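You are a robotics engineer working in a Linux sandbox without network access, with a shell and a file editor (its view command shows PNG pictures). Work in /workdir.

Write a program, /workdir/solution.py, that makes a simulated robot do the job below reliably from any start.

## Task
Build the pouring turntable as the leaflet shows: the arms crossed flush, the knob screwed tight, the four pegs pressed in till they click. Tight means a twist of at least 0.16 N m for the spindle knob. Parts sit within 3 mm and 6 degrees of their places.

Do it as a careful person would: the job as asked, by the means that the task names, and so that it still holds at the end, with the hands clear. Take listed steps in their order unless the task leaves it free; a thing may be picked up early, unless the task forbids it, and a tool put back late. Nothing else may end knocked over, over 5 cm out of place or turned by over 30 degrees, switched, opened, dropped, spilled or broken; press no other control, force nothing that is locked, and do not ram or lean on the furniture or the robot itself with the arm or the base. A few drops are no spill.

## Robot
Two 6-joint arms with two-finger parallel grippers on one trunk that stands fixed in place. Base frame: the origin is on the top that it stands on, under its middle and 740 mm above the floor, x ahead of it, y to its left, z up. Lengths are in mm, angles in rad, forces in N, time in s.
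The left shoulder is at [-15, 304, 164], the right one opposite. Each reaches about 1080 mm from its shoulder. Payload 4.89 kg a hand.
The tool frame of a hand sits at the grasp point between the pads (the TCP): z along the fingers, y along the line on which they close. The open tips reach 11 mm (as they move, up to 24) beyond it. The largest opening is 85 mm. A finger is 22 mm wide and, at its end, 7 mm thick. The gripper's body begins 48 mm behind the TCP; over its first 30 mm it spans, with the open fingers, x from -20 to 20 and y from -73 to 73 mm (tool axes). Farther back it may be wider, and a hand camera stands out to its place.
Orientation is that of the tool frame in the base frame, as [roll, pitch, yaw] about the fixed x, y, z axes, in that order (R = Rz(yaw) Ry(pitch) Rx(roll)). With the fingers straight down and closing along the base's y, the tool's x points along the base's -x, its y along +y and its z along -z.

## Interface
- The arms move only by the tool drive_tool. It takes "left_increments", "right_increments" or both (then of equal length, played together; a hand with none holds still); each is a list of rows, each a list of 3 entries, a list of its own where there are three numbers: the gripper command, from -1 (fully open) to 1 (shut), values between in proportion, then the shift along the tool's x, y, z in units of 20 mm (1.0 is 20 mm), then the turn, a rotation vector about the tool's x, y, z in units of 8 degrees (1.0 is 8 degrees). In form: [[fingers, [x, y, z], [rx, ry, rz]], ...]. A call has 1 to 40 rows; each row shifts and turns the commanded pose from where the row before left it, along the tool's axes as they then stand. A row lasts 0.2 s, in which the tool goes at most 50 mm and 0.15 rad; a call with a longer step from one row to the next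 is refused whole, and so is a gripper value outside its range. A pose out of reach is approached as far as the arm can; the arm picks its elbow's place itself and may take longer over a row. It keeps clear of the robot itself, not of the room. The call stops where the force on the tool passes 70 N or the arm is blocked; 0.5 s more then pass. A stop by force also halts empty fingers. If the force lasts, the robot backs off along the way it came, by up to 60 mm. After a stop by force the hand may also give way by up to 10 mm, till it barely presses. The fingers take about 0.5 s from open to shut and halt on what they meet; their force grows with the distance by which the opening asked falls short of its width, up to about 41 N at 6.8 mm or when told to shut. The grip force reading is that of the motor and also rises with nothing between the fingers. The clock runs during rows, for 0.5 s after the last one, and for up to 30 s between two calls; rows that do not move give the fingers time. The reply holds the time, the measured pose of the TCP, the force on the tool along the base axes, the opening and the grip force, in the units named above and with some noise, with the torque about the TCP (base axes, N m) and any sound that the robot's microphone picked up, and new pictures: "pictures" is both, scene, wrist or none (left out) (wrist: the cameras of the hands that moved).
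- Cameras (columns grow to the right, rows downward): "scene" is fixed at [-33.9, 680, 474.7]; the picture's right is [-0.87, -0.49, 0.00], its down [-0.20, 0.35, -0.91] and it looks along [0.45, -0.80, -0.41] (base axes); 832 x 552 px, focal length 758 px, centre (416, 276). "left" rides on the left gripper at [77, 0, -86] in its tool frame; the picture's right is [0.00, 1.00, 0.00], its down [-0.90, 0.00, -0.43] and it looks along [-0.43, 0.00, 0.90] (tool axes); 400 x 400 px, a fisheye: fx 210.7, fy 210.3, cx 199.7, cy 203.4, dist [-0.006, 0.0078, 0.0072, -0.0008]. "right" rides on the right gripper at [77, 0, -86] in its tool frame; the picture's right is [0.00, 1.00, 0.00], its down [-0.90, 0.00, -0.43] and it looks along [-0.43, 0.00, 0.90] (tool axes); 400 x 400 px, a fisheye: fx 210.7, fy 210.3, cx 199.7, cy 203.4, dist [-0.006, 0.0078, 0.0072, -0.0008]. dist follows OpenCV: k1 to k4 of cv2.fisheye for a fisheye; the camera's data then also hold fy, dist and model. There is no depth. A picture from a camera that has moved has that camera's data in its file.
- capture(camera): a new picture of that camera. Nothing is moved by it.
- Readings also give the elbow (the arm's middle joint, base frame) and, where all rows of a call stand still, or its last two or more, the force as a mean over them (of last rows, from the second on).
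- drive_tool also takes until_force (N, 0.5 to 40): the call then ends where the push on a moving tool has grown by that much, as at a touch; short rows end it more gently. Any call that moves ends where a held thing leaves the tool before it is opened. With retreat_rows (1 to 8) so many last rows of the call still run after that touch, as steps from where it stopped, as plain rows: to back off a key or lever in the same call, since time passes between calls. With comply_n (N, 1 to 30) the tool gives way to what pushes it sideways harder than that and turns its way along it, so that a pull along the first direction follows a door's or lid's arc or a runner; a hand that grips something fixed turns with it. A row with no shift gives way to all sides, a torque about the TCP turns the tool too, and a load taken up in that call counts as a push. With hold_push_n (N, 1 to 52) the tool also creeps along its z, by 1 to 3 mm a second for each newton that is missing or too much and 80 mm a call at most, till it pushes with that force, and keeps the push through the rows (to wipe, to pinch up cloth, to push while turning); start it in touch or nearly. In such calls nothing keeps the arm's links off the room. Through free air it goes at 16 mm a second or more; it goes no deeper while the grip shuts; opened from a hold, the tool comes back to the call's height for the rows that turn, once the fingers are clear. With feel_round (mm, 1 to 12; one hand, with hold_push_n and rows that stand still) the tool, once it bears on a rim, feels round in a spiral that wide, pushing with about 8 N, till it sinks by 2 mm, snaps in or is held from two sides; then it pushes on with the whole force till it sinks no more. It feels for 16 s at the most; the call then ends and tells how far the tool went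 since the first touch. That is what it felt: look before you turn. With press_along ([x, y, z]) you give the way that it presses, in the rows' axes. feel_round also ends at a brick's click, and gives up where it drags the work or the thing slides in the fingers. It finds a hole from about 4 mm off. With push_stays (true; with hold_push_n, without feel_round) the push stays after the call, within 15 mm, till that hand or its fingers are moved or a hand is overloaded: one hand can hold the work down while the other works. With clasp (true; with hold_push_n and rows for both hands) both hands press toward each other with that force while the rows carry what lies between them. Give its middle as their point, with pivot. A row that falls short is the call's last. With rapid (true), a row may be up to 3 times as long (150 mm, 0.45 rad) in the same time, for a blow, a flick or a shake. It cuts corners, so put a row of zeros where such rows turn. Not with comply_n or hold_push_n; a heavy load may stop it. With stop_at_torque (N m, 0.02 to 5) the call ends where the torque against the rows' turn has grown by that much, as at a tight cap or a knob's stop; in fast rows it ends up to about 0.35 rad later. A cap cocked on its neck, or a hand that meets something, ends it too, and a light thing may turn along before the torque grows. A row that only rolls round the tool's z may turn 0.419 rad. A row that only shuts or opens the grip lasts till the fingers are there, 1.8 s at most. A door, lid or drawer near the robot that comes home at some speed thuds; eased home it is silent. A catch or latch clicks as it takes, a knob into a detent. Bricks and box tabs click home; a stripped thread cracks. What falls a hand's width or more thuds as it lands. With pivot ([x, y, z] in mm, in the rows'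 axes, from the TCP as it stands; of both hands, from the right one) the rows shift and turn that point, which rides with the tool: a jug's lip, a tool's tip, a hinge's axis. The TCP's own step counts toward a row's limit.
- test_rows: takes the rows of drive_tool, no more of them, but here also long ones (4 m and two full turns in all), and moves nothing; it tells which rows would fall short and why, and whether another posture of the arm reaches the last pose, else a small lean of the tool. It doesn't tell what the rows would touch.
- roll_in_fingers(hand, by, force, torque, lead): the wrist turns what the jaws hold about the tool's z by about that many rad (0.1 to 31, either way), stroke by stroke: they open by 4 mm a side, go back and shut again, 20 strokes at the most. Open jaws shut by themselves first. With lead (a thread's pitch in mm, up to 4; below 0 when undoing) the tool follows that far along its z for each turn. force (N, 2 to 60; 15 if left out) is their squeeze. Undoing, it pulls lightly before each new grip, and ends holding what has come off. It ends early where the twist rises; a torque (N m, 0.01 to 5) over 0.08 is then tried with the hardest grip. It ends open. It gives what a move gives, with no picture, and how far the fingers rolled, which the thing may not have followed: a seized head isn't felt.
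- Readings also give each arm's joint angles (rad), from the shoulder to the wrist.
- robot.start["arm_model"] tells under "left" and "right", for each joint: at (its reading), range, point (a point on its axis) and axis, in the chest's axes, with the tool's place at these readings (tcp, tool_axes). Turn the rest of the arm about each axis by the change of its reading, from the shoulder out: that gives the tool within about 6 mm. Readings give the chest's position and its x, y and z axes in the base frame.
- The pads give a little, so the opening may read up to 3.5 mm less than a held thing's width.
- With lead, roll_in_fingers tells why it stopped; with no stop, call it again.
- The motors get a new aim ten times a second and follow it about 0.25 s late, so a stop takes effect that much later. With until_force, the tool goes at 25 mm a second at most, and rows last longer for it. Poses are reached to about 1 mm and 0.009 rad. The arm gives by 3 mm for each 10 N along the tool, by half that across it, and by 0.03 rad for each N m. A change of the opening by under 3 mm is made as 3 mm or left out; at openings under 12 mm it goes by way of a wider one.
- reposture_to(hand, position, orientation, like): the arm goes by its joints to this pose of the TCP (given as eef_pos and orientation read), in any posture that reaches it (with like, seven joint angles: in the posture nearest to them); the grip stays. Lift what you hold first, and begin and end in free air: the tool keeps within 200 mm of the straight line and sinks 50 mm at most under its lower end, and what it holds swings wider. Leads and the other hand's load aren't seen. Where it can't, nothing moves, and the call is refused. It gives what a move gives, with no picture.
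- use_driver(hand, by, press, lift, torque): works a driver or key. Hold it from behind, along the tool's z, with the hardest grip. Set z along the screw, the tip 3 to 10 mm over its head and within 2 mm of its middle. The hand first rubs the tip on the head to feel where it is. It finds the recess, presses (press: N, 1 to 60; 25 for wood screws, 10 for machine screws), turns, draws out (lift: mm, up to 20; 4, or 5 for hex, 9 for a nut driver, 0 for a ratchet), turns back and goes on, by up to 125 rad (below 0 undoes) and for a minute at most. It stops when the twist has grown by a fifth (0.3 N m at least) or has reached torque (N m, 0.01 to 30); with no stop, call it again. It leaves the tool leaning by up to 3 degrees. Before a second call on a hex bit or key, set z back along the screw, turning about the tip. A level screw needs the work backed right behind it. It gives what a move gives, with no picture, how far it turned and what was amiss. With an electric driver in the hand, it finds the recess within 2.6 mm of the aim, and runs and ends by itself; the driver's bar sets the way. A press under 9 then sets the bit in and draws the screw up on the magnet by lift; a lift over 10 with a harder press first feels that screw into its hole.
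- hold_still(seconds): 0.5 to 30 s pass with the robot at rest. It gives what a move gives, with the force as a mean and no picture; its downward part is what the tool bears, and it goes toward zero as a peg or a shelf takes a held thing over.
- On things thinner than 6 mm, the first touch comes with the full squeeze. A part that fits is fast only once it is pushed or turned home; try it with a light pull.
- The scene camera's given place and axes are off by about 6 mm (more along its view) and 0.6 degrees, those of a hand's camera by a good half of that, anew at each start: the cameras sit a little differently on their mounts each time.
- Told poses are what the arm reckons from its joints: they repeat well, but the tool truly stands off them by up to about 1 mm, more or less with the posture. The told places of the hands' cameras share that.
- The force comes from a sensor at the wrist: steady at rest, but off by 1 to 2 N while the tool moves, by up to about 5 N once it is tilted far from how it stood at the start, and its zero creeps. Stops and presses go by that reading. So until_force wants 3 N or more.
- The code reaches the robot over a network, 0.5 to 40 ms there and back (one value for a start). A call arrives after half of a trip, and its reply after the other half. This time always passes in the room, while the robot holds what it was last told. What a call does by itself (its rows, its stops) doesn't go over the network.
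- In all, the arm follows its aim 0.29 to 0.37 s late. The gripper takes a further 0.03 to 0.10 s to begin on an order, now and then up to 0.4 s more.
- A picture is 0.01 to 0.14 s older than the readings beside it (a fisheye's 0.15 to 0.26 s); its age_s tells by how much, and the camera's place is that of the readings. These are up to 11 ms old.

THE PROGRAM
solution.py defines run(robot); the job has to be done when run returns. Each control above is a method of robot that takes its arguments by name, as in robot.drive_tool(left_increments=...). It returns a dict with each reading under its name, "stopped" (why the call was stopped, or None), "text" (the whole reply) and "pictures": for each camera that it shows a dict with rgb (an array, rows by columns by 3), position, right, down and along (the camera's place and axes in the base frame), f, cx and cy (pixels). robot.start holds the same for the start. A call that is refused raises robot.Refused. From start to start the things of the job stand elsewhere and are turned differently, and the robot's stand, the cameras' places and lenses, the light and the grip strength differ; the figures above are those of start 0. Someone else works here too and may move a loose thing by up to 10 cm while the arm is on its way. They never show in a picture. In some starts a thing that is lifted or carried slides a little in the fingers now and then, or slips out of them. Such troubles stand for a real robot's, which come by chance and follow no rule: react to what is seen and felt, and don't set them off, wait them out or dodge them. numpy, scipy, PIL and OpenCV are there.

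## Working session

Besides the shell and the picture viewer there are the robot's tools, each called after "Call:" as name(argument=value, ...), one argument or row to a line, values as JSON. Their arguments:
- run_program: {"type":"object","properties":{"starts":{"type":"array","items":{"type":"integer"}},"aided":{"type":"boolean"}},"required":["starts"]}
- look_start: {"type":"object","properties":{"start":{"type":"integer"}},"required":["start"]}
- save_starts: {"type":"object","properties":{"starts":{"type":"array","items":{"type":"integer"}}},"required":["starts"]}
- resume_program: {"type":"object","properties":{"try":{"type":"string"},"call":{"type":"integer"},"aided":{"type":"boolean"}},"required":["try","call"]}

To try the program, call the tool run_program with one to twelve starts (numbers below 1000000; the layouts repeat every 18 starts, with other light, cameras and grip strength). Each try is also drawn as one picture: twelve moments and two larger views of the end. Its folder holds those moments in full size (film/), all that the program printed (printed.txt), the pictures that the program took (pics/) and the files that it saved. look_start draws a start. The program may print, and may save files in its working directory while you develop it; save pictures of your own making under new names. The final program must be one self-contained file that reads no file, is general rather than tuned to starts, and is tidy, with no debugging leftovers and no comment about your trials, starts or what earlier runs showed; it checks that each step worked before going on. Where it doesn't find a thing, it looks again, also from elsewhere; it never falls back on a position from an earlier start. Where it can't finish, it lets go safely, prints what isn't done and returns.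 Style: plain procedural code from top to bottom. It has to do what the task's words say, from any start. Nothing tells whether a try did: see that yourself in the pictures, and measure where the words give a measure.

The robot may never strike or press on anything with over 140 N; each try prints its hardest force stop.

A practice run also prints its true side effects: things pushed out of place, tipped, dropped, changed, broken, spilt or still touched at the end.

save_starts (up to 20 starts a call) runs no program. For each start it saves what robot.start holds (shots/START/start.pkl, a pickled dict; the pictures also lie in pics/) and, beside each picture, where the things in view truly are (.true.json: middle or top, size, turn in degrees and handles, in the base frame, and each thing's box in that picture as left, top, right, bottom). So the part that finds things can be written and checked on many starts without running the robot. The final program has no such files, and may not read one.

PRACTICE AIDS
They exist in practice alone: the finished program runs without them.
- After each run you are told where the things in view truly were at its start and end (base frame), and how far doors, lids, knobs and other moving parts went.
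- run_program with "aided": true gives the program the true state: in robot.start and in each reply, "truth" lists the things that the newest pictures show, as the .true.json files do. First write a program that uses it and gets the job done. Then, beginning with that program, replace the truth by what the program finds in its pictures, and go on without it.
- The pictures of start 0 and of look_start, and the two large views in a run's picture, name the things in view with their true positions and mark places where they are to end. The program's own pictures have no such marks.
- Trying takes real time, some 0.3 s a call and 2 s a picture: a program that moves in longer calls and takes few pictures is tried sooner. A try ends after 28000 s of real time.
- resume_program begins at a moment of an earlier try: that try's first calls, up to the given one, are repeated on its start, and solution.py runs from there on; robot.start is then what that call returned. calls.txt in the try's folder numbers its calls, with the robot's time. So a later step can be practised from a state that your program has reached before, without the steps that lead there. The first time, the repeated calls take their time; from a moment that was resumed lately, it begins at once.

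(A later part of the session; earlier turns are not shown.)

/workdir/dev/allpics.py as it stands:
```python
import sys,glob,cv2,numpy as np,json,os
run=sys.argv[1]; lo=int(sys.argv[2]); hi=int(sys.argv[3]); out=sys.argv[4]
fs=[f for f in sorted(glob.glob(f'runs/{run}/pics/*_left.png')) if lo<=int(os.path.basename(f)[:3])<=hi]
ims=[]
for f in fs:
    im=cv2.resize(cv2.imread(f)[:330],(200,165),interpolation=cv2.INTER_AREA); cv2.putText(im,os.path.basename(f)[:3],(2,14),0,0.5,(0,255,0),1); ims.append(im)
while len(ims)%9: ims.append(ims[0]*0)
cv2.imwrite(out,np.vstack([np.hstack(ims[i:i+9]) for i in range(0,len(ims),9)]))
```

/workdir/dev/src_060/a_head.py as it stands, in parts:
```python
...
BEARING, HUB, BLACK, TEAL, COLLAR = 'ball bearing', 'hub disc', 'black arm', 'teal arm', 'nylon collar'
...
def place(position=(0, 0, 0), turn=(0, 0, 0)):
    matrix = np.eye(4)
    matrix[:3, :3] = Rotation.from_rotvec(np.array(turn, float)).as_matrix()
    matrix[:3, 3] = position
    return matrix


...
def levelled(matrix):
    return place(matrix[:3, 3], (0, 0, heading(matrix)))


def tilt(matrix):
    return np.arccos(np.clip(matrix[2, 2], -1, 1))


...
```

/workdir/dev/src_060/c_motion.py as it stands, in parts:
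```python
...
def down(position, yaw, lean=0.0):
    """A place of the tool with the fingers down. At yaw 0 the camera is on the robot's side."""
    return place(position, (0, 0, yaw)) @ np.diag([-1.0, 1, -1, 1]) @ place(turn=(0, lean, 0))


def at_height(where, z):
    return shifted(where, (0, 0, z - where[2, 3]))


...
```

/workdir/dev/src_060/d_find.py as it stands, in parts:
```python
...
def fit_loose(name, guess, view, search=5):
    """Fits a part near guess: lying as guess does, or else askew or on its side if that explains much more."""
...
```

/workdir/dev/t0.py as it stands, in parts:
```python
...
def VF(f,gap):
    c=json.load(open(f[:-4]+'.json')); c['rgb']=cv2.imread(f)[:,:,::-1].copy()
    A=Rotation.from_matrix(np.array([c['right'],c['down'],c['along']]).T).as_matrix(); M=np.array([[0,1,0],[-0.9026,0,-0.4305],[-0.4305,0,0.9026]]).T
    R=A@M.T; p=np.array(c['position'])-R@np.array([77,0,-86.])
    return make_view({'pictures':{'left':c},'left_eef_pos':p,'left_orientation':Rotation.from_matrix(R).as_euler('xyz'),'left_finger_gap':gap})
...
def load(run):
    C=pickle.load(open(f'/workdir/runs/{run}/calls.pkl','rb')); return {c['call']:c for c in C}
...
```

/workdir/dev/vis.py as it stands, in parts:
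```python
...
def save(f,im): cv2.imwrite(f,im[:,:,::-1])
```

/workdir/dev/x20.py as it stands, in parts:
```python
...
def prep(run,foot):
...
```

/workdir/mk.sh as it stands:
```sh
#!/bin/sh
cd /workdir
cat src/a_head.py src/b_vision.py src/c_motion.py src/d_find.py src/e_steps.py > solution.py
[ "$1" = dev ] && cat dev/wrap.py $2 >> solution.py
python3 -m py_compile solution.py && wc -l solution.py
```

Call:
run_program(
  starts=[136,137,138,139,140,141,142,143,144,145,146,147],
)

```text
start 136: the program ran to its end; ended at 647 s after 288 calls; force stops 0; side effects: none; picture: runs/062_start136/film.png
truly, at the start (base frame, mm): spindle foot middle [366.0, 14.0, 49.0], turned -153.0 degrees; ball bearing middle [191.0, -215.0, 10.0], turned 98.0 degrees; hub disc middle [210.0, -314.0, 12.0], turned 98.0 degrees; nylon collar middle [265.0, -205.0, 9.0], turned 98.0 degrees; black arm middle [327.0, 323.0, 12.0], turned -179.0 degrees; teal arm middle [328.0, 253.0, 12.0], turned -179.0 degrees; spindle knob middle [290.0, -302.0, 17.0], turned 98.0 degrees; canvas peg middle [336.0, -174.0, 24.0], turned 98.0 degrees; canvas peg middle [344.0, -223.0, 24.0], turned 98.0 degrees; canvas peg middle [351.0, -273.0, 24.0], turned 98.0 degrees; canvas peg middle [358.0, -322.0, 24.0], turned 98.0 degrees; turntable leaflet middle [599.0, 15.0, 133.0], turned -90.0 degrees; turntable parts tray middle [273.0, -259.0, 9.0], turned -82.0 degrees; turntable arms tray middle [327.0, 288.0, 6.0], turned -89.0 degrees
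truly, at the end (base frame, mm): spindle foot middle [366.0, 14.0, 49.0], turned -153.0 degrees; ball bearing middle [366.0, 14.0, 40.0], turned 98.0 degrees; hub disc middle [367.0, 14.0, 54.0], turned 110.0 degrees; nylon collar middle [366.0, 14.0, 83.0], turned 111.0 degrees; black arm middle [367.0, 14.0, 70.0], turned 135.0 degrees; teal arm middle [366.0, 14.0, 70.0], turned -135.0 degrees; spindle knob middle [366.0, 14.0, 101.0], turned -162.0 degrees; canvas peg middle [446.0, -66.0, 84.0], turned -28.0 degrees; canvas peg middle [286.0, -66.0, 84.0], turned 53.0 degrees; canvas peg middle [288.0, 94.0, 85.0], turned -61.0 degrees; canvas peg middle [446.0, 93.0, 85.0], turned -127.0 degrees; turntable arms tray middle [327.0, 288.0, 6.0], turned -89.0 degrees; turntable leaflet middle [599.0, 15.0, 133.0], turned -90.0 degrees

start 137: the program ran to its end; ended at 579 s after 232 calls; force stops 0; side effects: none; picture: runs/062_start137/film.png
truly, at the start (base frame, mm): spindle foot middle [285.0, -21.0, 49.0], turned -1.0 degrees; ball bearing middle [196.0, -235.0, 10.0], turned 95.0 degrees; hub disc middle [209.0, -334.0, 12.0], turned 95.0 degrees; nylon collar middle [270.0, -228.0, 9.0], turned 95.0 degrees; black arm middle [327.0, 320.0, 12.0], turned 172.0 degrees; teal arm middle [317.0, 251.0, 12.0], turned 172.0 degrees; spindle knob middle [289.0, -327.0, 17.0], turned 95.0 degrees; canvas peg middle [343.0, -202.0, 24.0], turned 95.0 degrees; canvas peg middle [348.0, -252.0, 24.0], turned 95.0 degrees; canvas peg middle [352.0, -302.0, 24.0], turned 95.0 degrees; canvas peg middle [356.0, -352.0, 24.0], turned 95.0 degrees; turntable leaflet middle [599.0, 15.0, 133.0], turned -90.0 degrees; turntable parts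 tray middle [275.0, -283.0, 9.0], turned -85.0 degrees; turntable arms tray middle [322.0, 286.0, 6.0], turned -98.0 degrees
truly, at the end (base frame, mm): spindle foot middle [284.0, -20.0, 49.0], turned -1.0 degrees; hub disc middle [285.0, -20.0, 54.0], turned 123.0 degrees; black arm middle [284.0, -20.0, 70.0], turned 135.0 degrees; teal arm middle [284.0, -20.0, 70.0], turned -135.0 degrees; spindle knob middle [284.0, -20.0, 101.0], turned 149.0 degrees; canvas peg middle [205.0, -100.0, 84.0], turned -148.0 degrees; canvas peg middle [363.0, 60.0, 84.0], turned -129.0 degrees; canvas peg middle [364.0, -99.0, 84.0], turned 140.0 degrees; canvas peg middle [205.0, 59.0, 85.0], turned -65.0 degrees; turntable arms tray middle [322.0, 286.0, 6.0], turned -98.0 degrees; yellow t-shirt middle [265.0, 605.0, 22.0], its own corners (two of the hem, then the upper outer ends) [[315.0, 629.0, 3.0], [261.0, 599.0, 2.0], [232.0, 667.0, 1.0], [309.0, 490.0, 1.0]], the middle of its top edge [219.0, 570.0, 2.0], 22% lying open; turntable leaflet middle [599.0, 15.0, 133.0], turned -90.0 degrees

start 138: the program ran to its end; ended at 576 s after 240 calls; force stops 0; side effects: none; picture: runs/062_start138/film.png
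truly, at the start (base frame, mm): spindle foot middle [295.0, -68.0, 49.0], turned -17.0 degrees; ball bearing middle [197.0, -250.0, 10.0], turned 90.0 degrees; hub disc middle [202.0, -350.0, 12.0], turned 90.0 degrees; nylon collar middle [272.0, -250.0, 9.0], turned 90.0 degrees; black arm middle [313.0, 288.0, 12.0], turned 170.0 degrees; teal arm middle [302.0, 219.0, 12.0], turned 170.0 degrees; spindle knob middle [282.0, -350.0, 17.0], turned 90.0 degrees; canvas peg middle [346.0, -229.0, 24.0], turned 90.0 degrees; canvas peg middle [347.0, -279.0, 24.0], turned 90.0 degrees; canvas peg middle [347.0, -329.0, 24.0], turned 90.0 degrees; canvas peg middle [347.0, -379.0, 24.0], turned 90.0 degrees; turntable leaflet middle [585.0, -95.0, 133.0], turned -94.0 degrees; turntable parts tray middle [272.0, -305.0, 9.0], turned -90.0 degrees; turntable arms tray middle [307.0, 253.0, 6.0], turned -100.0 degrees; dial tray middle [517.0, -15.0, 665.0], turned -90.0 degrees
truly, at the end (base frame, mm): spindle foot middle [295.0, -67.0, 49.0], turned -17.0 degrees; hub disc middle [295.0, -67.0, 54.0], turned 119.0 degrees; nylon collar middle [295.0, -68.0, 83.0], turned -74.0 degrees; black arm middle [295.0, -68.0, 70.0], turned 136.0 degrees; teal arm middle [295.0, -68.0, 70.0], turned -134.0 degrees; spindle knob middle [295.0, -67.0, 101.0], turned -18.0 degrees; canvas peg middle [373.0, 13.0, 84.0], turned 29.0 degrees; canvas peg middle [215.0, 10.0, 84.0], turned -69.0 degrees; canvas peg middle [376.0, -146.0, 84.0], turned 136.0 degrees; canvas peg middle [217.0, -149.0, 84.0], turned 47.0 degrees; turntable arms tray middle [307.0, 253.0, 6.0], turned -100.0 degrees; yellow t-shirt middle [265.0, 555.0, 22.0], its own corners (two of the hem,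 then the upper outer ends) [[315.0, 579.0, 3.0], [261.0, 549.0, 2.0], [232.0, 617.0, 1.0], [309.0, 440.0, 1.0]], the middle of its top edge [219.0, 520.0, 2.0], 22% lying open

start 139: the program ran to its end; ended at 562 s after 220 calls; force stops 0; side effects: none; picture: runs/062_start139/film.png
truly, at the start (base frame, mm): spindle foot middle [316.0, -13.0, 49.0], turned -147.0 degrees; ball bearing middle [218.0, -252.0, 10.0], turned 103.0 degrees; hub disc middle [246.0, -348.0, 12.0], turned 103.0 degrees; nylon collar middle [291.0, -235.0, 9.0], turned 103.0 degrees; black arm middle [324.0, 306.0, 12.0], turned 170.0 degrees; teal arm middle [311.0, 237.0, 12.0], turned 170.0 degrees; spindle knob middle [324.0, -330.0, 17.0], turned 103.0 degrees; canvas peg middle [359.0, -198.0, 24.0], turned 103.0 degrees; canvas peg middle [370.0, -247.0, 24.0], turned 103.0 degrees; canvas peg middle [382.0, -295.0, 24.0], turned 103.0 degrees; canvas peg middle [394.0, -344.0, 24.0], turned 103.0 degrees; turntable leaflet middle [598.0, 8.0, 133.0], turned -89.0 degrees; turntable parts tray middle [303.0, -288.0, 9.0], turned -77.0 degrees
truly, at the end (base frame, mm): spindle foot middle [315.0, -12.0, 49.0], turned -147.0 degrees; hub disc middle [316.0, -12.0, 54.0], turned 115.0 degrees; black arm middle [316.0, -12.0, 70.0], turned 135.0 degrees; teal arm middle [316.0, -12.0, 70.0], turned -135.0 degrees; spindle knob middle [315.0, -12.0, 101.0], turned 158.0 degrees; canvas peg middle [236.0, -92.0, 84.0], turned -133.0 degrees; canvas peg middle [236.0, 67.0, 84.0], turned -56.0 degrees; canvas peg middle [395.0, 67.0, 84.0], turned -121.0 degrees; canvas peg middle [396.0, -91.0, 84.0], turned 148.0 degrees; turntable arms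 tray middle [317.0, 271.0, 6.0], turned -100.0 degrees; yellow t-shirt middle [265.0, 605.0, 22.0], its own corners (two of the hem, then the upper outer ends) [[315.0, 629.0, 3.0], [261.0, 599.0, 2.0], [232.0, 667.0, 1.0], [309.0, 490.0, 1.0]], the middle of its top edge [219.0, 570.0, 2.0], 22% lying open; turntable leaflet middle [598.0, 8.0, 133.0], turned -89.0 degrees

start 140: the program ran to its end; ended at 586 s after 224 calls; force stops 0; side effects: none; picture: runs/062_start140/film.png
truly, at the start (base frame, mm): spindle foot middle [324.0, 39.0, 49.0], turned 108.0 degrees; ball bearing middle [203.0, -194.0, 10.0], turned 97.0 degrees; hub disc middle [220.0, -292.0, 12.0], turned 97.0 degrees; nylon collar middle [277.0, -185.0, 9.0], turned 97.0 degrees; black arm middle [317.0, 332.0, 12.0], turned -180.0 degrees; teal arm middle [317.0, 262.0, 12.0], turned -180.0 degrees; spindle knob middle [299.0, -283.0, 17.0], turned 97.0 degrees; canvas peg middle [349.0, -156.0, 24.0], turned 97.0 degrees; canvas peg middle [355.0, -206.0, 24.0], turned 97.0 degrees; canvas peg middle [361.0, -255.0, 24.0], turned 97.0 degrees; canvas peg middle [367.0, -305.0, 24.0], turned 97.0 degrees; turntable leaflet middle [571.0, -62.0, 133.0], turned -87.0 degrees; turntable parts tray middle [284.0, -239.0, 9.0], turned -83.0 degrees; turntable arms tray middle [317.0, 297.0, 6.0], turned -90.0 degrees
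truly, at the end (base frame, mm): spindle foot middle [323.0, 40.0, 49.0], turned 108.0 degrees; hub disc middle [323.0, 41.0, 54.0], turned 123.0 degrees; nylon collar middle [323.0, 40.0, 83.0], turned 98.0 degrees; black arm middle [323.0, 40.0, 70.0], turned 136.0 degrees; teal arm middle [323.0, 40.0, 70.0], turned -134.0 degrees; spindle knob middle [323.0, 40.0, 101.0], turned 150.0 degrees; canvas peg middle [245.0, -41.0, 84.0], turned -151.0 degrees; canvas peg middle [404.0, -38.0, 84.0], turned 143.0 degrees; canvas peg middle [243.0, 118.0, 84.0], turned -63.0 degrees; canvas peg middle [401.0, 121.0, 84.0], turned -127.0 degrees; turntable arms tray middle [317.0, 297.0, 6.0], turned -90.0 degrees

start 141: the program ran to its end; ended at 560 s after 227 calls; force stops 0; side effects: none; picture: runs/062_start141/film.png
truly, at the start (base frame, mm): spindle foot middle [282.0, -3.0, 49.0], turned 119.0 degrees; ball bearing middle [209.0, -220.0, 10.0], turned 94.0 degrees; hub disc middle [221.0, -319.0, 12.0], turned 94.0 degrees; nylon collar middle [283.0, -214.0, 9.0], turned 94.0 degrees; black arm middle [322.0, 317.0, 12.0], turned -177.0 degrees; teal arm middle [325.0, 247.0, 12.0], turned -177.0 degrees; spindle knob middle [301.0, -313.0, 17.0], turned 94.0 degrees; canvas peg middle [356.0, -188.0, 24.0], turned 94.0 degrees; canvas peg middle [360.0, -238.0, 24.0], turned 94.0 degrees; canvas peg middle [364.0, -288.0, 24.0], turned 94.0 degrees; canvas peg middle [368.0, -338.0, 24.0], turned 94.0 degrees; turntable leaflet middle [599.0, 15.0, 133.0], turned -90.0 degrees; turntable parts tray middle [288.0, -269.0, 9.0], turned -86.0 degrees
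truly, at the end (base frame, mm): spindle foot middle [282.0, -2.0, 49.0], turned 119.0 degrees; ball bearing middle [282.0, -1.0, 40.0], turned 96.0 degrees; hub disc middle [282.0, -1.0, 54.0], turned 125.0 degrees; nylon collar middle [282.0, -1.0, 83.0], turned 96.0 degrees; black arm middle [282.0, -1.0, 70.0], turned 136.0 degrees; teal arm middle [282.0, -2.0, 70.0], turned -134.0 degrees; spindle knob middle [282.0, -2.0, 101.0], turned 32.0 degrees; canvas peg middle [363.0, -80.0, 84.0], turned 141.0 degrees; canvas peg middle [359.0, 80.0, 84.0], turned -128.0 degrees; canvas peg middle [201.0, 76.0, 84.0], turned -62.0 degrees; canvas peg middle [204.0, -83.0, 84.0], turned 52.0 degrees; turntable arms tray middle [324.0, 282.0, 6.0], turned -87.0 degrees; yellow t-shirt middle [265.0, 605.0, 22.0], its own corners (two of the hem, then the upper outer ends) [[315.0, 629.0, 3.0], [261.0, 599.0, 2.0], [232.0, 667.0, 1.0], [309.0, 490.0, 1.0]], the middle of its top edge [219.0, 570.0, 2.0], 22% lying open; turntable leaflet middle [599.0, 15.0, 133.0], turned -90.0 degrees

start 142: the program ran to its end; ended at 407 s after 188 calls; force stops 0; side effects: none; picture: runs/062_start142/film.png
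truly, at the start (base frame, mm): spindle foot middle [340.0, 29.0, 49.0], turned -37.0 degrees; ball bearing middle [234.0, -230.0, 10.0], turned 97.0 degrees; hub disc middle [251.0, -329.0, 12.0], turned 97.0 degrees; nylon collar middle [309.0, -221.0, 9.0], turned 97.0 degrees; black arm middle [326.0, 343.0, 12.0], turned -178.0 degrees; teal arm middle [328.0, 273.0, 12.0], turned -178.0 degrees; spindle knob middle [330.0, -319.0, 17.0], turned 97.0 degrees; canvas peg middle [381.0, -193.0, 24.0], turned 97.0 degrees; canvas peg middle [387.0, -242.0, 24.0], turned 97.0 degrees; canvas peg middle [393.0, -292.0, 24.0], turned 97.0 degrees; canvas peg middle [398.0, -342.0, 24.0], turned 97.0 degrees; turntable leaflet middle [593.0, 22.0, 133.0], turned -90.0 degrees; turntable parts tray middle [315.0, -276.0, 9.0], turned -83.0 degrees; turntable arms tray middle [327.0, 308.0, 6.0], turned -88.0 degrees
truly, at the end (base frame, mm): spindle foot middle [340.0, 29.0, 49.0], turned -37.0 degrees; ball bearing middle [340.0, 29.0, 40.0], turned 103.0 degrees; hub disc middle [340.0, 30.0, 54.0], turned 127.0 degrees; nylon collar middle [340.0, 29.0, 83.0], turned 97.0 degrees; black arm middle [340.0, 30.0, 70.0], turned 135.0 degrees; teal arm middle [340.0, 29.0, 70.0], turned -135.0 degrees; spindle knob middle [340.0, 29.0, 109.0], turned 3.0 degrees; canvas peg middle [381.0, -193.0, 24.0], turned 97.0 degrees; canvas peg middle [387.0, -242.0, 24.0], turned 97.0 degrees; canvas peg middle [393.0, -292.0, 24.0], turned 97.0 degrees; canvas peg middle [398.0, -342.0, 24.0], turned 97.0 degrees; turntable arms tray middle [327.0, 308.0, 6.0], turned -88.0 degrees; turntable leaflet middle [593.0, 22.0, 133.0], turned -90.0 degrees
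Not finished: the knob doesn't screw down tight.
Still to fit: knob, peg, peg, peg, peg.

start 143: the program ran to its end; ended at 548 s after 216 calls; force stops 0; side effects: none; picture: runs/062_start143/film.png
truly, at the start (base frame, mm): spindle foot middle [239.0, -35.0, 49.0], turned -28.0 degrees; ball bearing middle [199.0, -245.0, 10.0], turned 97.0 degrees; hub disc middle [215.0, -344.0, 12.0], turned 97.0 degrees; nylon collar middle [273.0, -236.0, 9.0], turned 97.0 degrees; black arm middle [333.0, 304.0, 12.0], turned 176.0 degrees; teal arm middle [327.0, 234.0, 12.0], turned 176.0 degrees; spindle knob middle [295.0, -334.0, 17.0], turned 97.0 degrees; canvas peg middle [346.0, -208.0, 24.0], turned 97.0 degrees; canvas peg middle [351.0, -257.0, 24.0], turned 97.0 degrees; canvas peg middle [357.0, -307.0, 24.0], turned 97.0 degrees; canvas peg middle [363.0, -357.0, 24.0], turned 97.0 degrees; turntable leaflet middle [584.0, -85.0, 133.0], turned -92.0 degrees; turntable parts tray middle [280.0, -291.0, 9.0], turned -83.0 degrees; turntable arms tray middle [330.0, 269.0, 6.0], turned -94.0 degrees; clock movement middle [404.0, -15.0, 671.0], turned -90.0 degrees; dial tray middle [517.0, -15.0, 665.0], turned -90.0 degrees
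truly, at the end (base frame, mm): spindle foot middle [238.0, -34.0, 49.0], turned -28.0 degrees; hub disc middle [239.0, -34.0, 54.0], turned 124.0 degrees; black arm middle [239.0, -34.0, 70.0], turned 135.0 degrees; teal arm middle [239.0, -35.0, 70.0], turned -135.0 degrees; spindle knob middle [238.0, -34.0, 101.0], turned -13.0 degrees; canvas peg middle [318.0, 45.0, 84.0], turned -128.0 degrees; canvas peg middle [159.0, 45.0, 85.0], turned -63.0 degrees; canvas peg middle [319.0, -113.0, 85.0], turned 143.0 degrees; canvas peg middle [159.0, -114.0, 84.0], turned 53.0 degrees; turntable arms tray middle [330.0, 269.0, 6.0], turned -94.0 degrees; yellow t-shirt middle [265.0, 555.0, 22.0], its own corners (two of the hem, then the upper outer ends) [[315.0, 579.0, 3.0], [261.0, 549.0, 2.0], [232.0, 617.0, 1.0], [309.0, 440.0, 1.0]], the middle of its top edge [219.0, 520.0, 2.0], 22% lying open

start 144: the program ran to its end; ended at 567 s after 224 calls; force stops 0; side effects: none; picture: runs/062_start144/film.png
truly, at the start (base frame, mm): spindle foot middle [331.0, -23.0, 49.0], turned -2.0 degrees; ball bearing middle [194.0, -270.0, 10.0], turned 89.0 degrees; hub disc middle [198.0, -370.0, 12.0], turned 89.0 degrees; nylon collar middle [269.0, -272.0, 9.0], turned 89.0 degrees; black arm middle [323.0, 261.0, 12.0], turned 175.0 degrees; teal arm middle [316.0, 192.0, 12.0], turned 175.0 degrees; spindle knob middle [278.0, -372.0, 17.0], turned 89.0 degrees; canvas peg middle [345.0, -253.0, 24.0], turned 89.0 degrees; canvas peg middle [344.0, -303.0, 24.0], turned 89.0 degrees; canvas peg middle [343.0, -353.0, 24.0], turned 89.0 degrees; canvas peg middle [342.0, -403.0, 24.0], turned 89.0 degrees; turntable leaflet middle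 [596.0, -11.0, 133.0], turned -92.0 degrees; turntable arms tray middle [319.0, 227.0, 6.0], turned -95.0 degrees; turntable parts tray middle [268.0, -327.0, 9.0], turned -91.0 degrees
truly, at the end (base frame, mm): spindle foot middle [331.0, -22.0, 49.0], turned -2.0 degrees; hub disc middle [331.0, -22.0, 54.0], turned 119.0 degrees; nylon collar middle [331.0, -22.0, 83.0], turned 93.0 degrees; black arm middle [331.0, -23.0, 70.0], turned 135.0 degrees; teal arm middle [331.0, -23.0, 70.0], turned -135.0 degrees; spindle knob middle [331.0, -22.0, 101.0], turned 143.0 degrees; canvas peg middle [251.0, 56.0, 85.0], turned -71.0 degrees; canvas peg middle [410.0, 57.0, 84.0], turned -136.0 degrees; canvas peg middle [411.0, -102.0, 84.0], turned 135.0 degrees; canvas peg middle [252.0, -103.0, 84.0], turned 45.0 degrees; turntable arms tray middle [319.0, 227.0, 6.0], turned -95.0 degrees; turntable leaflet middle [596.0, -11.0, 133.0], turned -92.0 degrees

start 145: the program ran to its end; ended at 630 s after 240 calls; force stops 0; side effects: none; picture: runs/062_start145/film.png
truly, at the start (base frame, mm): spindle foot middle [305.0, 100.0, 49.0], turned 12.0 degrees; ball bearing middle [239.0, -173.0, 10.0], turned 92.0 degrees; hub disc middle [248.0, -273.0, 12.0], turned 92.0 degrees; nylon collar middle [314.0, -171.0, 9.0], turned 92.0 degrees; black arm middle [310.0, 365.0, 12.0], turned 171.0 degrees; teal arm middle [300.0, 296.0, 12.0], turned 171.0 degrees; spindle knob middle [328.0, -270.0, 17.0], turned 92.0 degrees; canvas peg middle [389.0, -148.0, 24.0], turned 92.0 degrees; canvas peg middle [390.0, -198.0, 24.0], turned 92.0 degrees; canvas peg middle [392.0, -248.0, 24.0], turned 92.0 degrees; canvas peg middle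 [393.0, -298.0, 24.0], turned 92.0 degrees; turntable leaflet middle [594.0, 77.0, 133.0], turned -89.0 degrees; turntable parts tray middle [316.0, -226.0, 9.0], turned -88.0 degrees
truly, at the end (base frame, mm): spindle foot middle [304.0, 101.0, 49.0], turned 12.0 degrees; hub disc middle [305.0, 102.0, 54.0], turned 118.0 degrees; black arm middle [305.0, 102.0, 70.0], turned 134.0 degrees; teal arm middle [304.0, 102.0, 70.0], turned -136.0 degrees; spindle knob middle [304.0, 101.0, 101.0], turned 148.0 degrees; canvas peg middle [226.0, 182.0, 84.0], turned -44.0 degrees; canvas peg middle [224.0, 23.0, 84.0], turned 47.0 degrees; canvas peg middle [383.0, 21.0, 84.0], turned 137.0 degrees; canvas peg middle [385.0, 180.0, 84.0], turned -133.0 degrees; turntable arms tray middle [305.0, 331.0, 6.0], turned -99.0 degrees; turntable leaflet middle [594.0, 77.0, 133.0], turned -89.0 degrees

start 146: the program ran to its end; ended at 575 s after 229 calls; force stops 0; side effects: none; picture: runs/062_start146/film.png
truly, at the start (base frame, mm): spindle foot middle [303.0, 29.0, 49.0], turned -121.0 degrees; ball bearing middle [203.0, -259.0, 10.0], turned 106.0 degrees; hub disc middle [235.0, -353.0, 12.0], turned 106.0 degrees; nylon collar middle [276.0, -238.0, 9.0], turned 106.0 degrees; black arm middle [328.0, 343.0, 12.0], turned -176.0 degrees; teal arm middle [333.0, 274.0, 12.0], turned -176.0 degrees; spindle knob middle [312.0, -332.0, 17.0], turned 106.0 degrees; canvas peg middle [342.0, -199.0, 24.0], turned 106.0 degrees; canvas peg middle [356.0, -247.0, 24.0], turned 106.0 degrees; canvas peg middle [369.0, -295.0, 24.0], turned 106.0 degrees; canvas peg middle [383.0, -343.0, 24.0], turned 106.0 degrees; turntable leaflet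 middle [571.0, -21.0, 133.0], turned -88.0 degrees; turntable parts tray middle [290.0, -291.0, 9.0], turned -74.0 degrees; clock parts tray middle [517.0, -235.0, 648.0], turned -90.0 degrees; hour marker middle [407.0, -157.0, 650.0], turned 90.0 degrees; hour marker middle [457.0, -157.0, 650.0], turned 90.0 degrees
truly, at the end (base frame, mm): spindle foot middle [303.0, 29.0, 49.0], turned -121.0 degrees; hub disc middle [303.0, 29.0, 54.0], turned 117.0 degrees; black arm middle [304.0, 29.0, 70.0], turned 136.0 degrees; teal arm middle [303.0, 29.0, 70.0], turned -134.0 degrees; spindle knob middle [303.0, 29.0, 101.0], turned 160.0 degrees; canvas peg middle [224.0, -52.0, 84.0], turned 62.0 degrees; canvas peg middle [384.0, -50.0, 84.0], turned 151.0 degrees; canvas peg middle [223.0, 107.0, 84.0], turned -54.0 degrees; canvas peg middle [381.0, 109.0, 84.0], turned -118.0 degrees; turntable arms tray middle [331.0, 309.0, 6.0], turned -86.0 degrees; turntable leaflet middle [571.0, -21.0, 133.0], turned -88.0 degrees

start 147: the program ran to its end; ended at 555 s after 222 calls; force stops 0; side effects: none; picture: runs/062_start147/film.png
truly, at the start (base frame, mm): spindle foot middle [334.0, 1.0, 49.0], turned 102.0 degrees; ball bearing middle [219.0, -234.0, 10.0], turned 98.0 degrees; hub disc middle [238.0, -332.0, 12.0], turned 98.0 degrees; nylon collar middle [293.0, -223.0, 9.0], turned 98.0 degrees; black arm middle [314.0, 307.0, 12.0], turned -179.0 degrees; teal arm middle [315.0, 237.0, 12.0], turned -179.0 degrees; spindle knob middle [317.0, -320.0, 17.0], turned 98.0 degrees; canvas peg middle [364.0, -192.0, 24.0], turned 98.0 degrees; canvas peg middle [371.0, -241.0, 24.0], turned 98.0 degrees; canvas peg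 middle [379.0, -291.0, 24.0], turned 98.0 degrees; canvas peg middle [386.0, -340.0, 24.0], turned 98.0 degrees; turntable leaflet middle [580.0, 52.0, 133.0], turned -90.0 degrees; turntable parts tray middle [301.0, -277.0, 9.0], turned -82.0 degrees; turntable arms tray middle [315.0, 272.0, 6.0], turned -89.0 degrees
truly, at the end (base frame, mm): spindle foot middle [333.0, 2.0, 49.0], turned 102.0 degrees; hub disc middle [334.0, 2.0, 54.0], turned 112.0 degrees; black arm middle [334.0, 2.0, 70.0], turned 136.0 degrees; teal arm middle [333.0, 2.0, 70.0], turned -134.0 degrees; spindle knob middle [333.0, 2.0, 101.0], turned 153.0 degrees; canvas peg middle [255.0, -79.0, 84.0], turned -134.0 degrees; canvas peg middle [252.0, 80.0, 84.0], turned -60.0 degrees; canvas peg middle [415.0, -75.0, 84.0], turned 145.0 degrees; canvas peg middle [411.0, 83.0, 84.0], turned -125.0 degrees; turntable arms tray middle [315.0, 272.0, 6.0], turned -89.0 degrees; yellow t-shirt middle [265.0, 605.0, 22.0], its own corners (two of the hem, then the upper outer ends) [[316.0, 628.0, 3.0], [261.0, 599.0, 2.0], [233.0, 667.0, 1.0], [309.0, 490.0, 1.0]], the middle of its top edge [220.0, 570.0, 2.0], 22% lying open; turntable leaflet middle [580.0, 52.0, 133.0], turned -90.0 degrees
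```

```bash
cd /workdir && tail -32 runs/062_start142/calls.txt | tr '\n' ';'; python3 dev/allpics.py 062_start142 120 999 dev/o1.png; ls runs/062_start142/pics | tail -14
```

```text
157 333.8 s drive_tool;158 335.9 s drive_tool;159 336.9 s drive_tool;160 338.6 s drive_tool;161 339.8 s drive_tool;162 343.3 s drive_tool;163 344.7 s drive_tool;164 345.8 s drive_tool;165 348.7 s drive_tool;166 349.7 s drive_tool;167 351.3 s drive_tool;168 352.8 s drive_tool;169 352.8 s test_rows;170 356.4 s drive_tool;171 357.3 s drive_tool;172 359.4 s drive_tool;173 360.4 s drive_tool;174 362.1 s drive_tool;175 363.4 s drive_tool;176 367.1 s drive_tool;177 368.7 s drive_tool;178 370.2 s drive_tool;179 371.3 s drive_tool;180 390.8 s roll_in_fingers;181 392.9 s roll_in_fingers;182 395.1 s roll_in_fingers;183 397.2 s roll_in_fingers;184 399.3 s roll_in_fingers;185 401.5 s roll_in_fingers;186 403.1 s drive_tool;187 404.4 s drive_tool;188 407.0 s drive_tool;199_left.json
199_left.png
202_left.json
202_left.png
206_left.json
206_left.png
209_left.json
209_left.png
210_left.json
210_left.png
213_left.json
213_left.png
214_left.json
214_left.png
```

View /workdir/dev/o1.png

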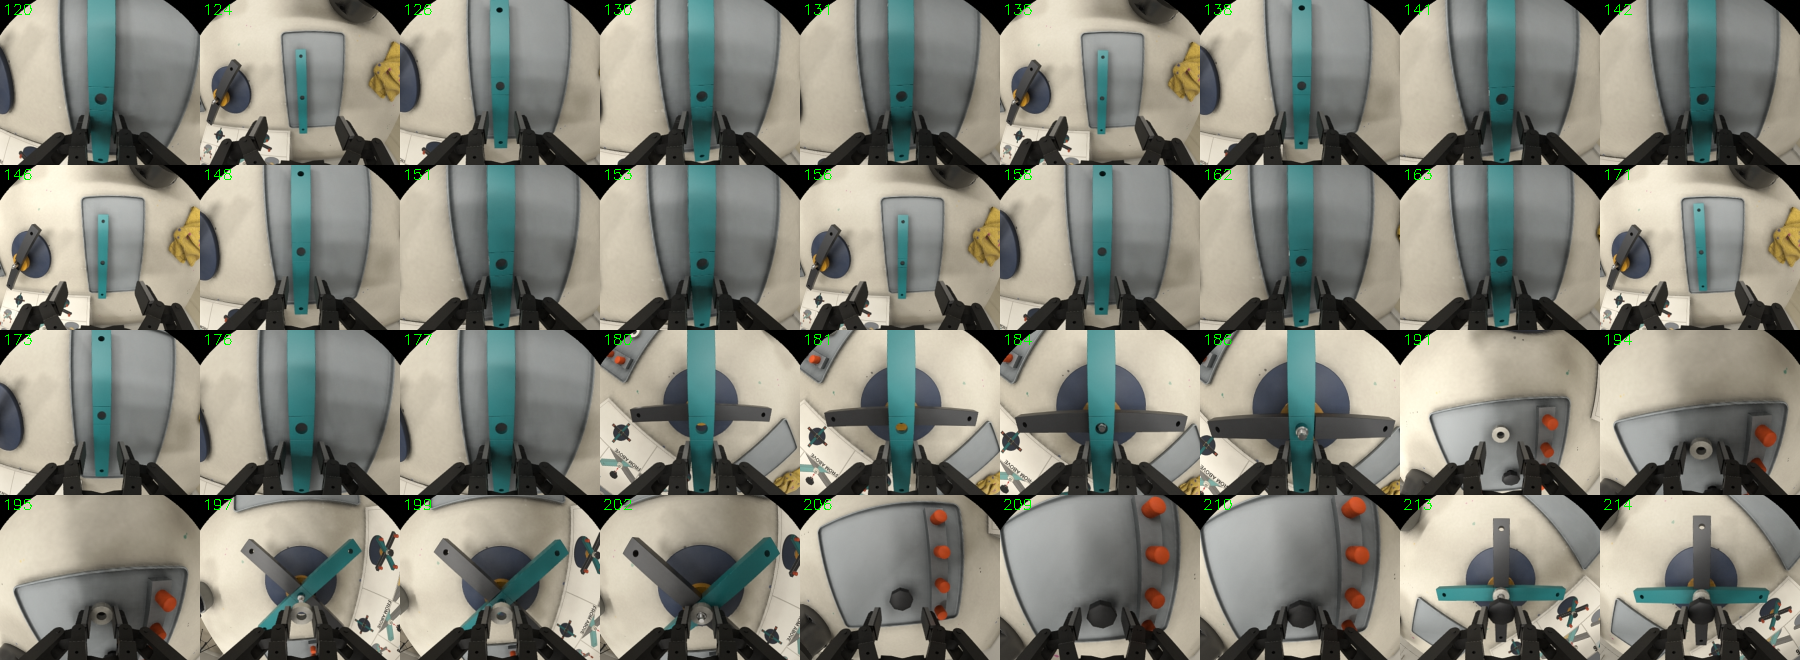

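```bash
cd /workdir && cp solution.py dev/solution_062.py && rm -rf dev/src_062 && cp -r src dev/src_062 && python3 dev/allpics.py 062_start142 60 125 dev/o2.png && cat > solution.py <<'E'
def run(robot):
    def show(r): print('|'.join(l for l in r['text'].split('\n') if l and not l.startswith(('right','chest','left_j','left_el','truth','picture')))[:700]); print([(t['centre'],t['tilt'],t['yaw']) for t in r.get('truth',[]) if 'knob' in t['name']])
    show(robot.start)
    show(robot.capture(camera='left'))
    for i in range(2):
        show(robot.roll_in_fingers(hand='left', by=12, lead=1.25, torque=0.22))
    show(robot.capture(camera='left'))
E
```

```text
(no output)
```

Call:
resume_program(
  try="062_start142",
  call=180,
  aided=true,
)

```text
start 142: the program ran to its end; ended at 395 s after 4 calls; force stops 0; side effects: spin knob is still touched; picture: runs/063_start142/film.png
truly, at the start (base frame, mm): spindle foot middle [340.0, 29.0, 49.0], turned -37.0 degrees; ball bearing middle [234.0, -230.0, 10.0], turned 97.0 degrees; hub disc middle [251.0, -329.0, 12.0], turned 97.0 degrees; nylon collar middle [309.0, -221.0, 9.0], turned 97.0 degrees; black arm middle [326.0, 343.0, 12.0], turned -178.0 degrees; teal arm middle [328.0, 273.0, 12.0], turned -178.0 degrees; spindle knob middle [330.0, -319.0, 17.0], turned 97.0 degrees; canvas peg middle [381.0, -193.0, 24.0], turned 97.0 degrees; canvas peg middle [387.0, -242.0, 24.0], turned 97.0 degrees; canvas peg middle [393.0, -292.0, 24.0], turned 97.0 degrees; canvas peg middle [398.0, -342.0, 24.0], turned 97.0 degrees; turntable leaflet middle [593.0, 22.0, 133.0], turned -90.0 degrees; turntable parts tray middle [315.0, -276.0, 9.0], turned -83.0 degrees; turntable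 arms tray middle [327.0, 308.0, 6.0], turned -88.0 degrees
truly, at the end (base frame, mm): spindle foot middle [340.0, 29.0, 49.0], turned -37.0 degrees; ball bearing middle [340.0, 29.0, 40.0], turned 103.0 degrees; hub disc middle [340.0, 30.0, 54.0], turned 127.0 degrees; nylon collar middle [340.0, 29.0, 83.0], turned 97.0 degrees; black arm middle [340.0, 30.0, 70.0], turned 135.0 degrees; teal arm middle [340.0, 29.0, 70.0], turned -135.0 degrees; spindle knob middle [340.0, 29.0, 109.0], turned 2.0 degrees; canvas peg middle [381.0, -193.0, 24.0], turned 97.0 degrees; canvas peg middle [387.0, -242.0, 24.0], turned 97.0 degrees; canvas peg middle [393.0, -292.0, 24.0], turned 97.0 degrees; canvas peg middle [398.0, -342.0, 24.0], turned 97.0 degrees; turntable leaflet middle [593.0, 22.0, 133.0], turned -90.0 degrees; turntable arms tray middle [327.0, 308.0, 6.0], turned -88.0 degrees; turntable parts tray middle [315.0, -276.0, 9.0], turned -83.0 degrees
clock: 390.8|left_eef_pos: [338.7, 30.0, 145.5]|left_orientation: [3.14, 0.014, 3.048]|left_force: [-0.3, 0.0, 0.4]|left_mean force: [0.22, 0.02, 3.49]|left_torque: [0.02, -0.03, 0.0]|left_finger_gap: 0.0|left_finger_force: 18.8|fingers rolled: 2.443|strokes: 2|stopped: the grip shut on nothing
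[([340.0, 29.0, 109.0], 0, 2.0)]
taken
[([340.0, 29.0, 109.0], 0, 2.0)]
clock: 392.9|left_eef_pos: [338.7, 29.9, 145.5]|left_orientation: [3.14, 0.014, 3.048]|left_force: [-0.4, -0.1, 0.3]|left_mean force: [-0.35, -0.17, 0.21]|left_torque: [0.0, -0.05, 0.01]|left_finger_gap: 0.0|left_finger_force: 18.6|fingers rolled: 0.0|strokes: 0|stopped: the jaws are shut, and hold nothing
[([340.0, 29.0, 109.0], 0, 2.0)]
clock: 395.1|left_eef_pos: [338.7, 29.9, 145.5]|left_orientation: [3.14, 0.014, 3.048]|left_force: [-0.5, -0.2, 0.3]|left_mean force: [-0.35, -0.2, 0.23]|left_torque: [0.03, -0.06, 0.01]|left_finger_gap: 0.0|left_finger_force: 18.7|fingers rolled: 0.0|strokes: 0|stopped: the jaws are shut, and hold nothing
[([340.0, 29.0, 109.0], 0, 2.0)]
taken
[([340.0, 29.0, 109.0], 0, 2.0)]
```

View /workdir/dev/o2.png

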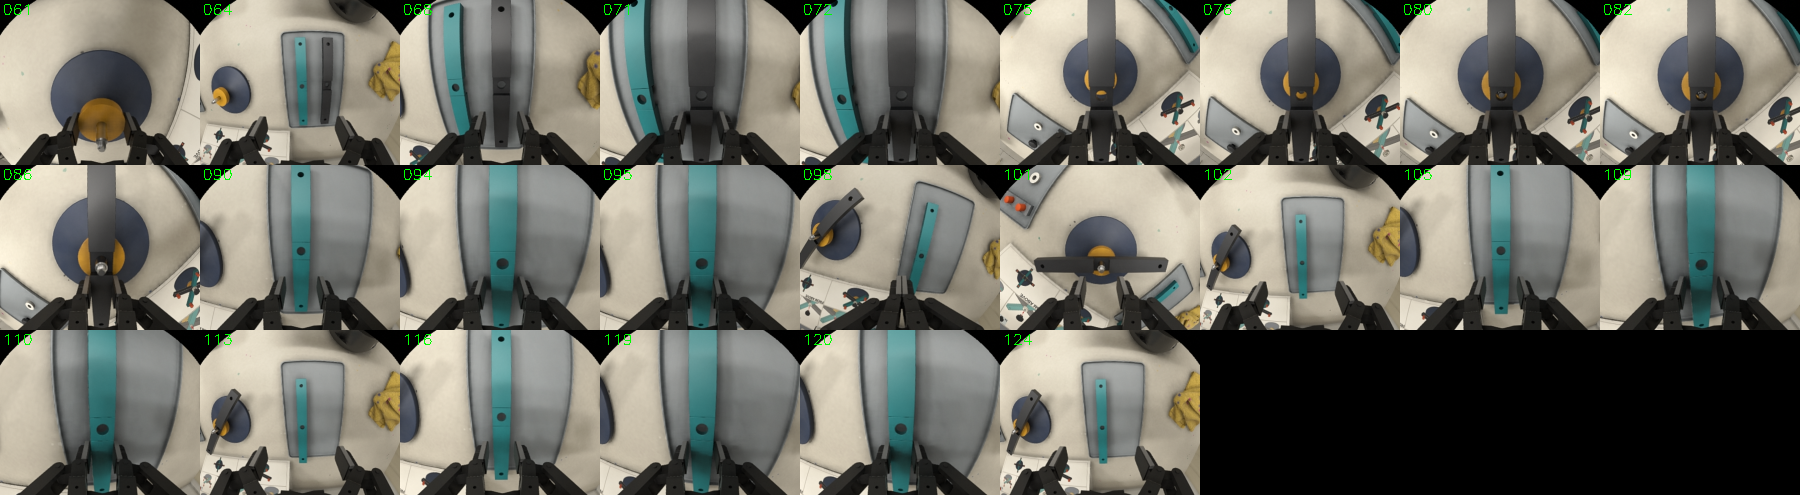

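```bash
cd /workdir && for k in 209 210 213 214; do python3 -c "
import json;c=json.load(open('runs/062_start142/pics/${k}_left.json'));print($k,c['position'],c['position'][2]-86)"; done; python3 -c "
from PIL import Image
a=[Image.open('runs/062_start142/pics/%d_left.png'%i).crop((110,150,290,330)).resize((450,450),Image.BICUBIC).point(lambda v:255*(v/255)**0.6) for i in (209,210,213,214)]
o=Image.new('RGB',(1800,450)); [o.paste(x,(450*i,0)) for i,x in enumerate(a)]; o.save('dev/o.png')"
cat > solution.py <<'E'
def run(robot):
    def show(r): print('|'.join(l for l in r['text'].split('\n') if l and not l.startswith(('right','chest','left_j','left_el','truth','picture')))[:700]); print([(t['centre'],t['tilt'],t['yaw']) for t in r.get('truth',[]) if 'knob' in t['name']])
    show(robot.start)
    show(robot.drive_tool(left_increments=[[1,[0,0,0],[0,0,0]]],pictures='wrist'))
E
```

```text
209 [330.0, -242.4, 125.5] 39.5
210 [329.9, -242.3, 125.6] 39.599999999999994
213 [285.0, 82.6, 244.2] 158.2
214 [285.5, 83.5, 232.2] 146.2
```

Call:
resume_program(
  try="062_start142",
  call=179,
  aided=true,
)

```text
start 142: the program ran to its end; ended at 372 s after 1 calls; force stops 0; side effects: spin knob is still touched; picture: runs/064_start142/film.png
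truly, at the start (base frame, mm): spindle foot middle [340.0, 29.0, 49.0], turned -37.0 degrees; ball bearing middle [234.0, -230.0, 10.0], turned 97.0 degrees; hub disc middle [251.0, -329.0, 12.0], turned 97.0 degrees; nylon collar middle [309.0, -221.0, 9.0], turned 97.0 degrees; black arm middle [326.0, 343.0, 12.0], turned -178.0 degrees; teal arm middle [328.0, 273.0, 12.0], turned -178.0 degrees; spindle knob middle [330.0, -319.0, 17.0], turned 97.0 degrees; canvas peg middle [381.0, -193.0, 24.0], turned 97.0 degrees; canvas peg middle [387.0, -242.0, 24.0], turned 97.0 degrees; canvas peg middle [393.0, -292.0, 24.0], turned 97.0 degrees; canvas peg middle [398.0, -342.0, 24.0], turned 97.0 degrees; turntable leaflet middle [593.0, 22.0, 133.0], turned -90.0 degrees; turntable parts tray middle [315.0, -276.0, 9.0], turned -83.0 degrees; turntable arms tray middle [327.0, 308.0, 6.0], turned -88.0 degrees
truly, at the end (base frame, mm): spindle foot middle [340.0, 29.0, 49.0], turned -37.0 degrees; ball bearing middle [340.0, 29.0, 40.0], turned 103.0 degrees; hub disc middle [340.0, 30.0, 54.0], turned 127.0 degrees; nylon collar middle [340.0, 29.0, 83.0], turned 97.0 degrees; black arm middle [340.0, 30.0, 70.0], turned 135.0 degrees; teal arm middle [341.0, 29.0, 70.0], turned -135.0 degrees; spindle knob middle [341.0, 29.0, 110.0], turned 143.0 degrees; canvas peg middle [381.0, -193.0, 24.0], turned 97.0 degrees; canvas peg middle [387.0, -242.0, 24.0], turned 97.0 degrees; canvas peg middle [393.0, -292.0, 24.0], turned 97.0 degrees; canvas peg middle [398.0, -342.0, 24.0], turned 97.0 degrees; turntable leaflet middle [593.0, 22.0, 133.0], turned -90.0 degrees; turntable arms tray middle [327.0, 308.0, 6.0], turned -88.0 degrees; turntable parts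 tray middle [315.0, -276.0, 9.0], turned -83.0 degrees
clock: 371.3|left_eef_pos: [340.2, 29.1, 140.1]|left_orientation: [3.133, 0.007, 2.349]|left_force: [-0.7, -0.1, 0.5]|left_torque: [0.04, -0.1, 0.02]|left_finger_gap: 35.9|left_finger_force: 20.2|left joints allow a turn about the tool's z of: [2.793, -3.142]|stopped in row 3 (left hand): the force on the tool changed by as much as was asked; the commanded pose now lies on the row's line, as far along as the tool got
[([341.0, 29.0, 110.0], 5, 143.0)]
clock: 372.1|left_eef_pos: [340.2, 29.1, 140.1]|left_orientation: [3.133, 0.007, 2.349]|left_force: [-0.4, -0.1, 0.2]|left_mean force: [-0.52, 0.0, 0.44]|left_torque: [0.04, -0.05, 0.01]|left_finger_gap: 35.9|left_finger_force: 19.7|left joints allow a turn about the tool's z of: [2.793, -3.142]
[([341.0, 29.0, 110.0], 5, 143.0)]
```

View /workdir/dev/o.png

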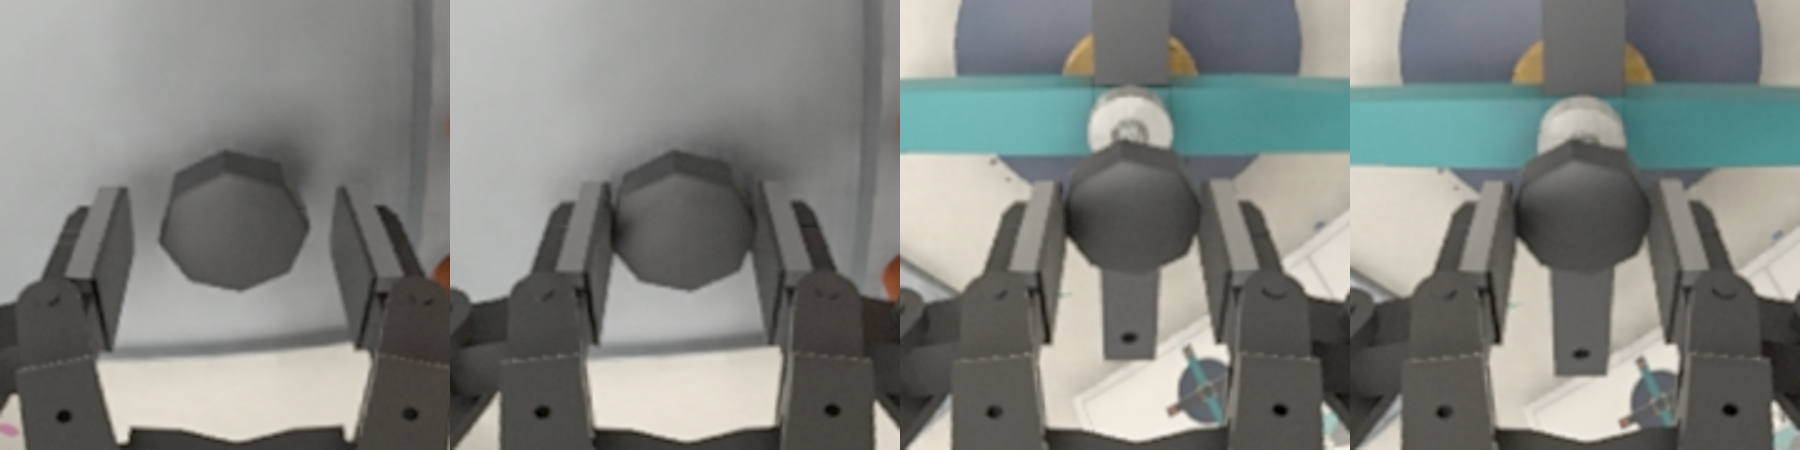

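```bash
cd /workdir && ./mk.sh >/dev/null; cat > dev/x21.py <<'E'
exec(open('/workdir/dev/x20.py').read().split("if __name__")[0])
P=prep('062_start142',(340,29,49))
w=place((345,272,14),(0,0,0.03))
for a,b,c in ((106,109,110),(116,119,120),(126,130,131),(138,141,142),(148,151,153),(158,162,163),(173,176,177)):
    A,B,C=VF(P+'%03d_left.png'%a,40),VF(P+'%03d_left.png'%b,40),VF(P+'%03d_left.png'%c,25.5)
    w=levelled(at_height(A['tool']@down((32,0,63),0),12))
    w,q=fit_loose(TEAL,w,A,10); print(a,show(w),round(q,2),'| tool',B['tool'][:3,3].round(1),np.degrees(np.pi-tilt(B['tool'])).round(1),'after grip',C['tool'][:3,3].round(1))
E
python3 dev/x21.py; python3 -c "
from PIL import Image
a=[Image.open('runs/062_start142/pics/%03d_left.png'%i).crop((130,200,280,350)).resize((300,300),Image.BICUBIC).point(lambda v:255*(v/255)**0.6) for i in (109,119,130,141,151,162,110,120,131,142,153,163)]
o=Image.new('RGB',(1800,600)); [o.paste(x,(300*(i%6),300*(i//6))) for i,x in enumerate(a)]; o.save('dev/o.png')"; sed -n 88,140p runs/062_start142/calls.txt | sed 's/ drive_tool//' | tr '\n' ';'
```

```text
0.1464747863808259 [ 77.97  -1.5  -89.84]
88 192.7 s;89 195.9 s test_rows;90 198.0 s;91 201.0 s;92 203.0 s;93 204.1 s;94 206.1 s;95 207.5 s;96 209.4 s;97 211.0 s;98 215.6 s test_rows;99 217.6 s;100 218.5 s;101 220.2 s;102 221.2 s;103 222.9 s;104 224.7 s;105 226.3 s;106 227.9 s;107 229.6 s;108 232.7 s test_rows;109 234.8 s;110 238.2 s;111 240.3 s;112 241.3 s;113 243.4 s;114 244.8 s;115 246.9 s;116 248.5 s;117 251.8 s test_rows;118 253.9 s;119 257.2 s;120 259.2 s;121 260.3 s;122 262.3 s;123 264.0 s;124 265.8 s;125 267.5 s;126 270.5 s test_rows;127 272.5 s;128 275.7 s;129 277.4 s;130 278.4 s;131 280.5 s;132 283.1 s;133 288.2 s;134 290.0 s;135 291.9 s;136 293.3 s;137 295.2 s;138 296.8 s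;139 300.3 s test_rows;140 302.3 s;Traceback (most recent call last):
  File "/workdir/dev/x21.py", line 5, in <module>
    A,B,C=VF(P+'%03d_left.png'%a,40),VF(P+'%03d_left.png'%b,40),VF(P+'%03d_left.png'%c,25.5)
          ~~^^^^^^^^^^^^^^^^^^^^^^^^
  File "<string>", line 8, in VF
FileNotFoundError: [Errno 2] No such file or directory: '/workdir/runs/062_start142/pics/106_left.json'
```

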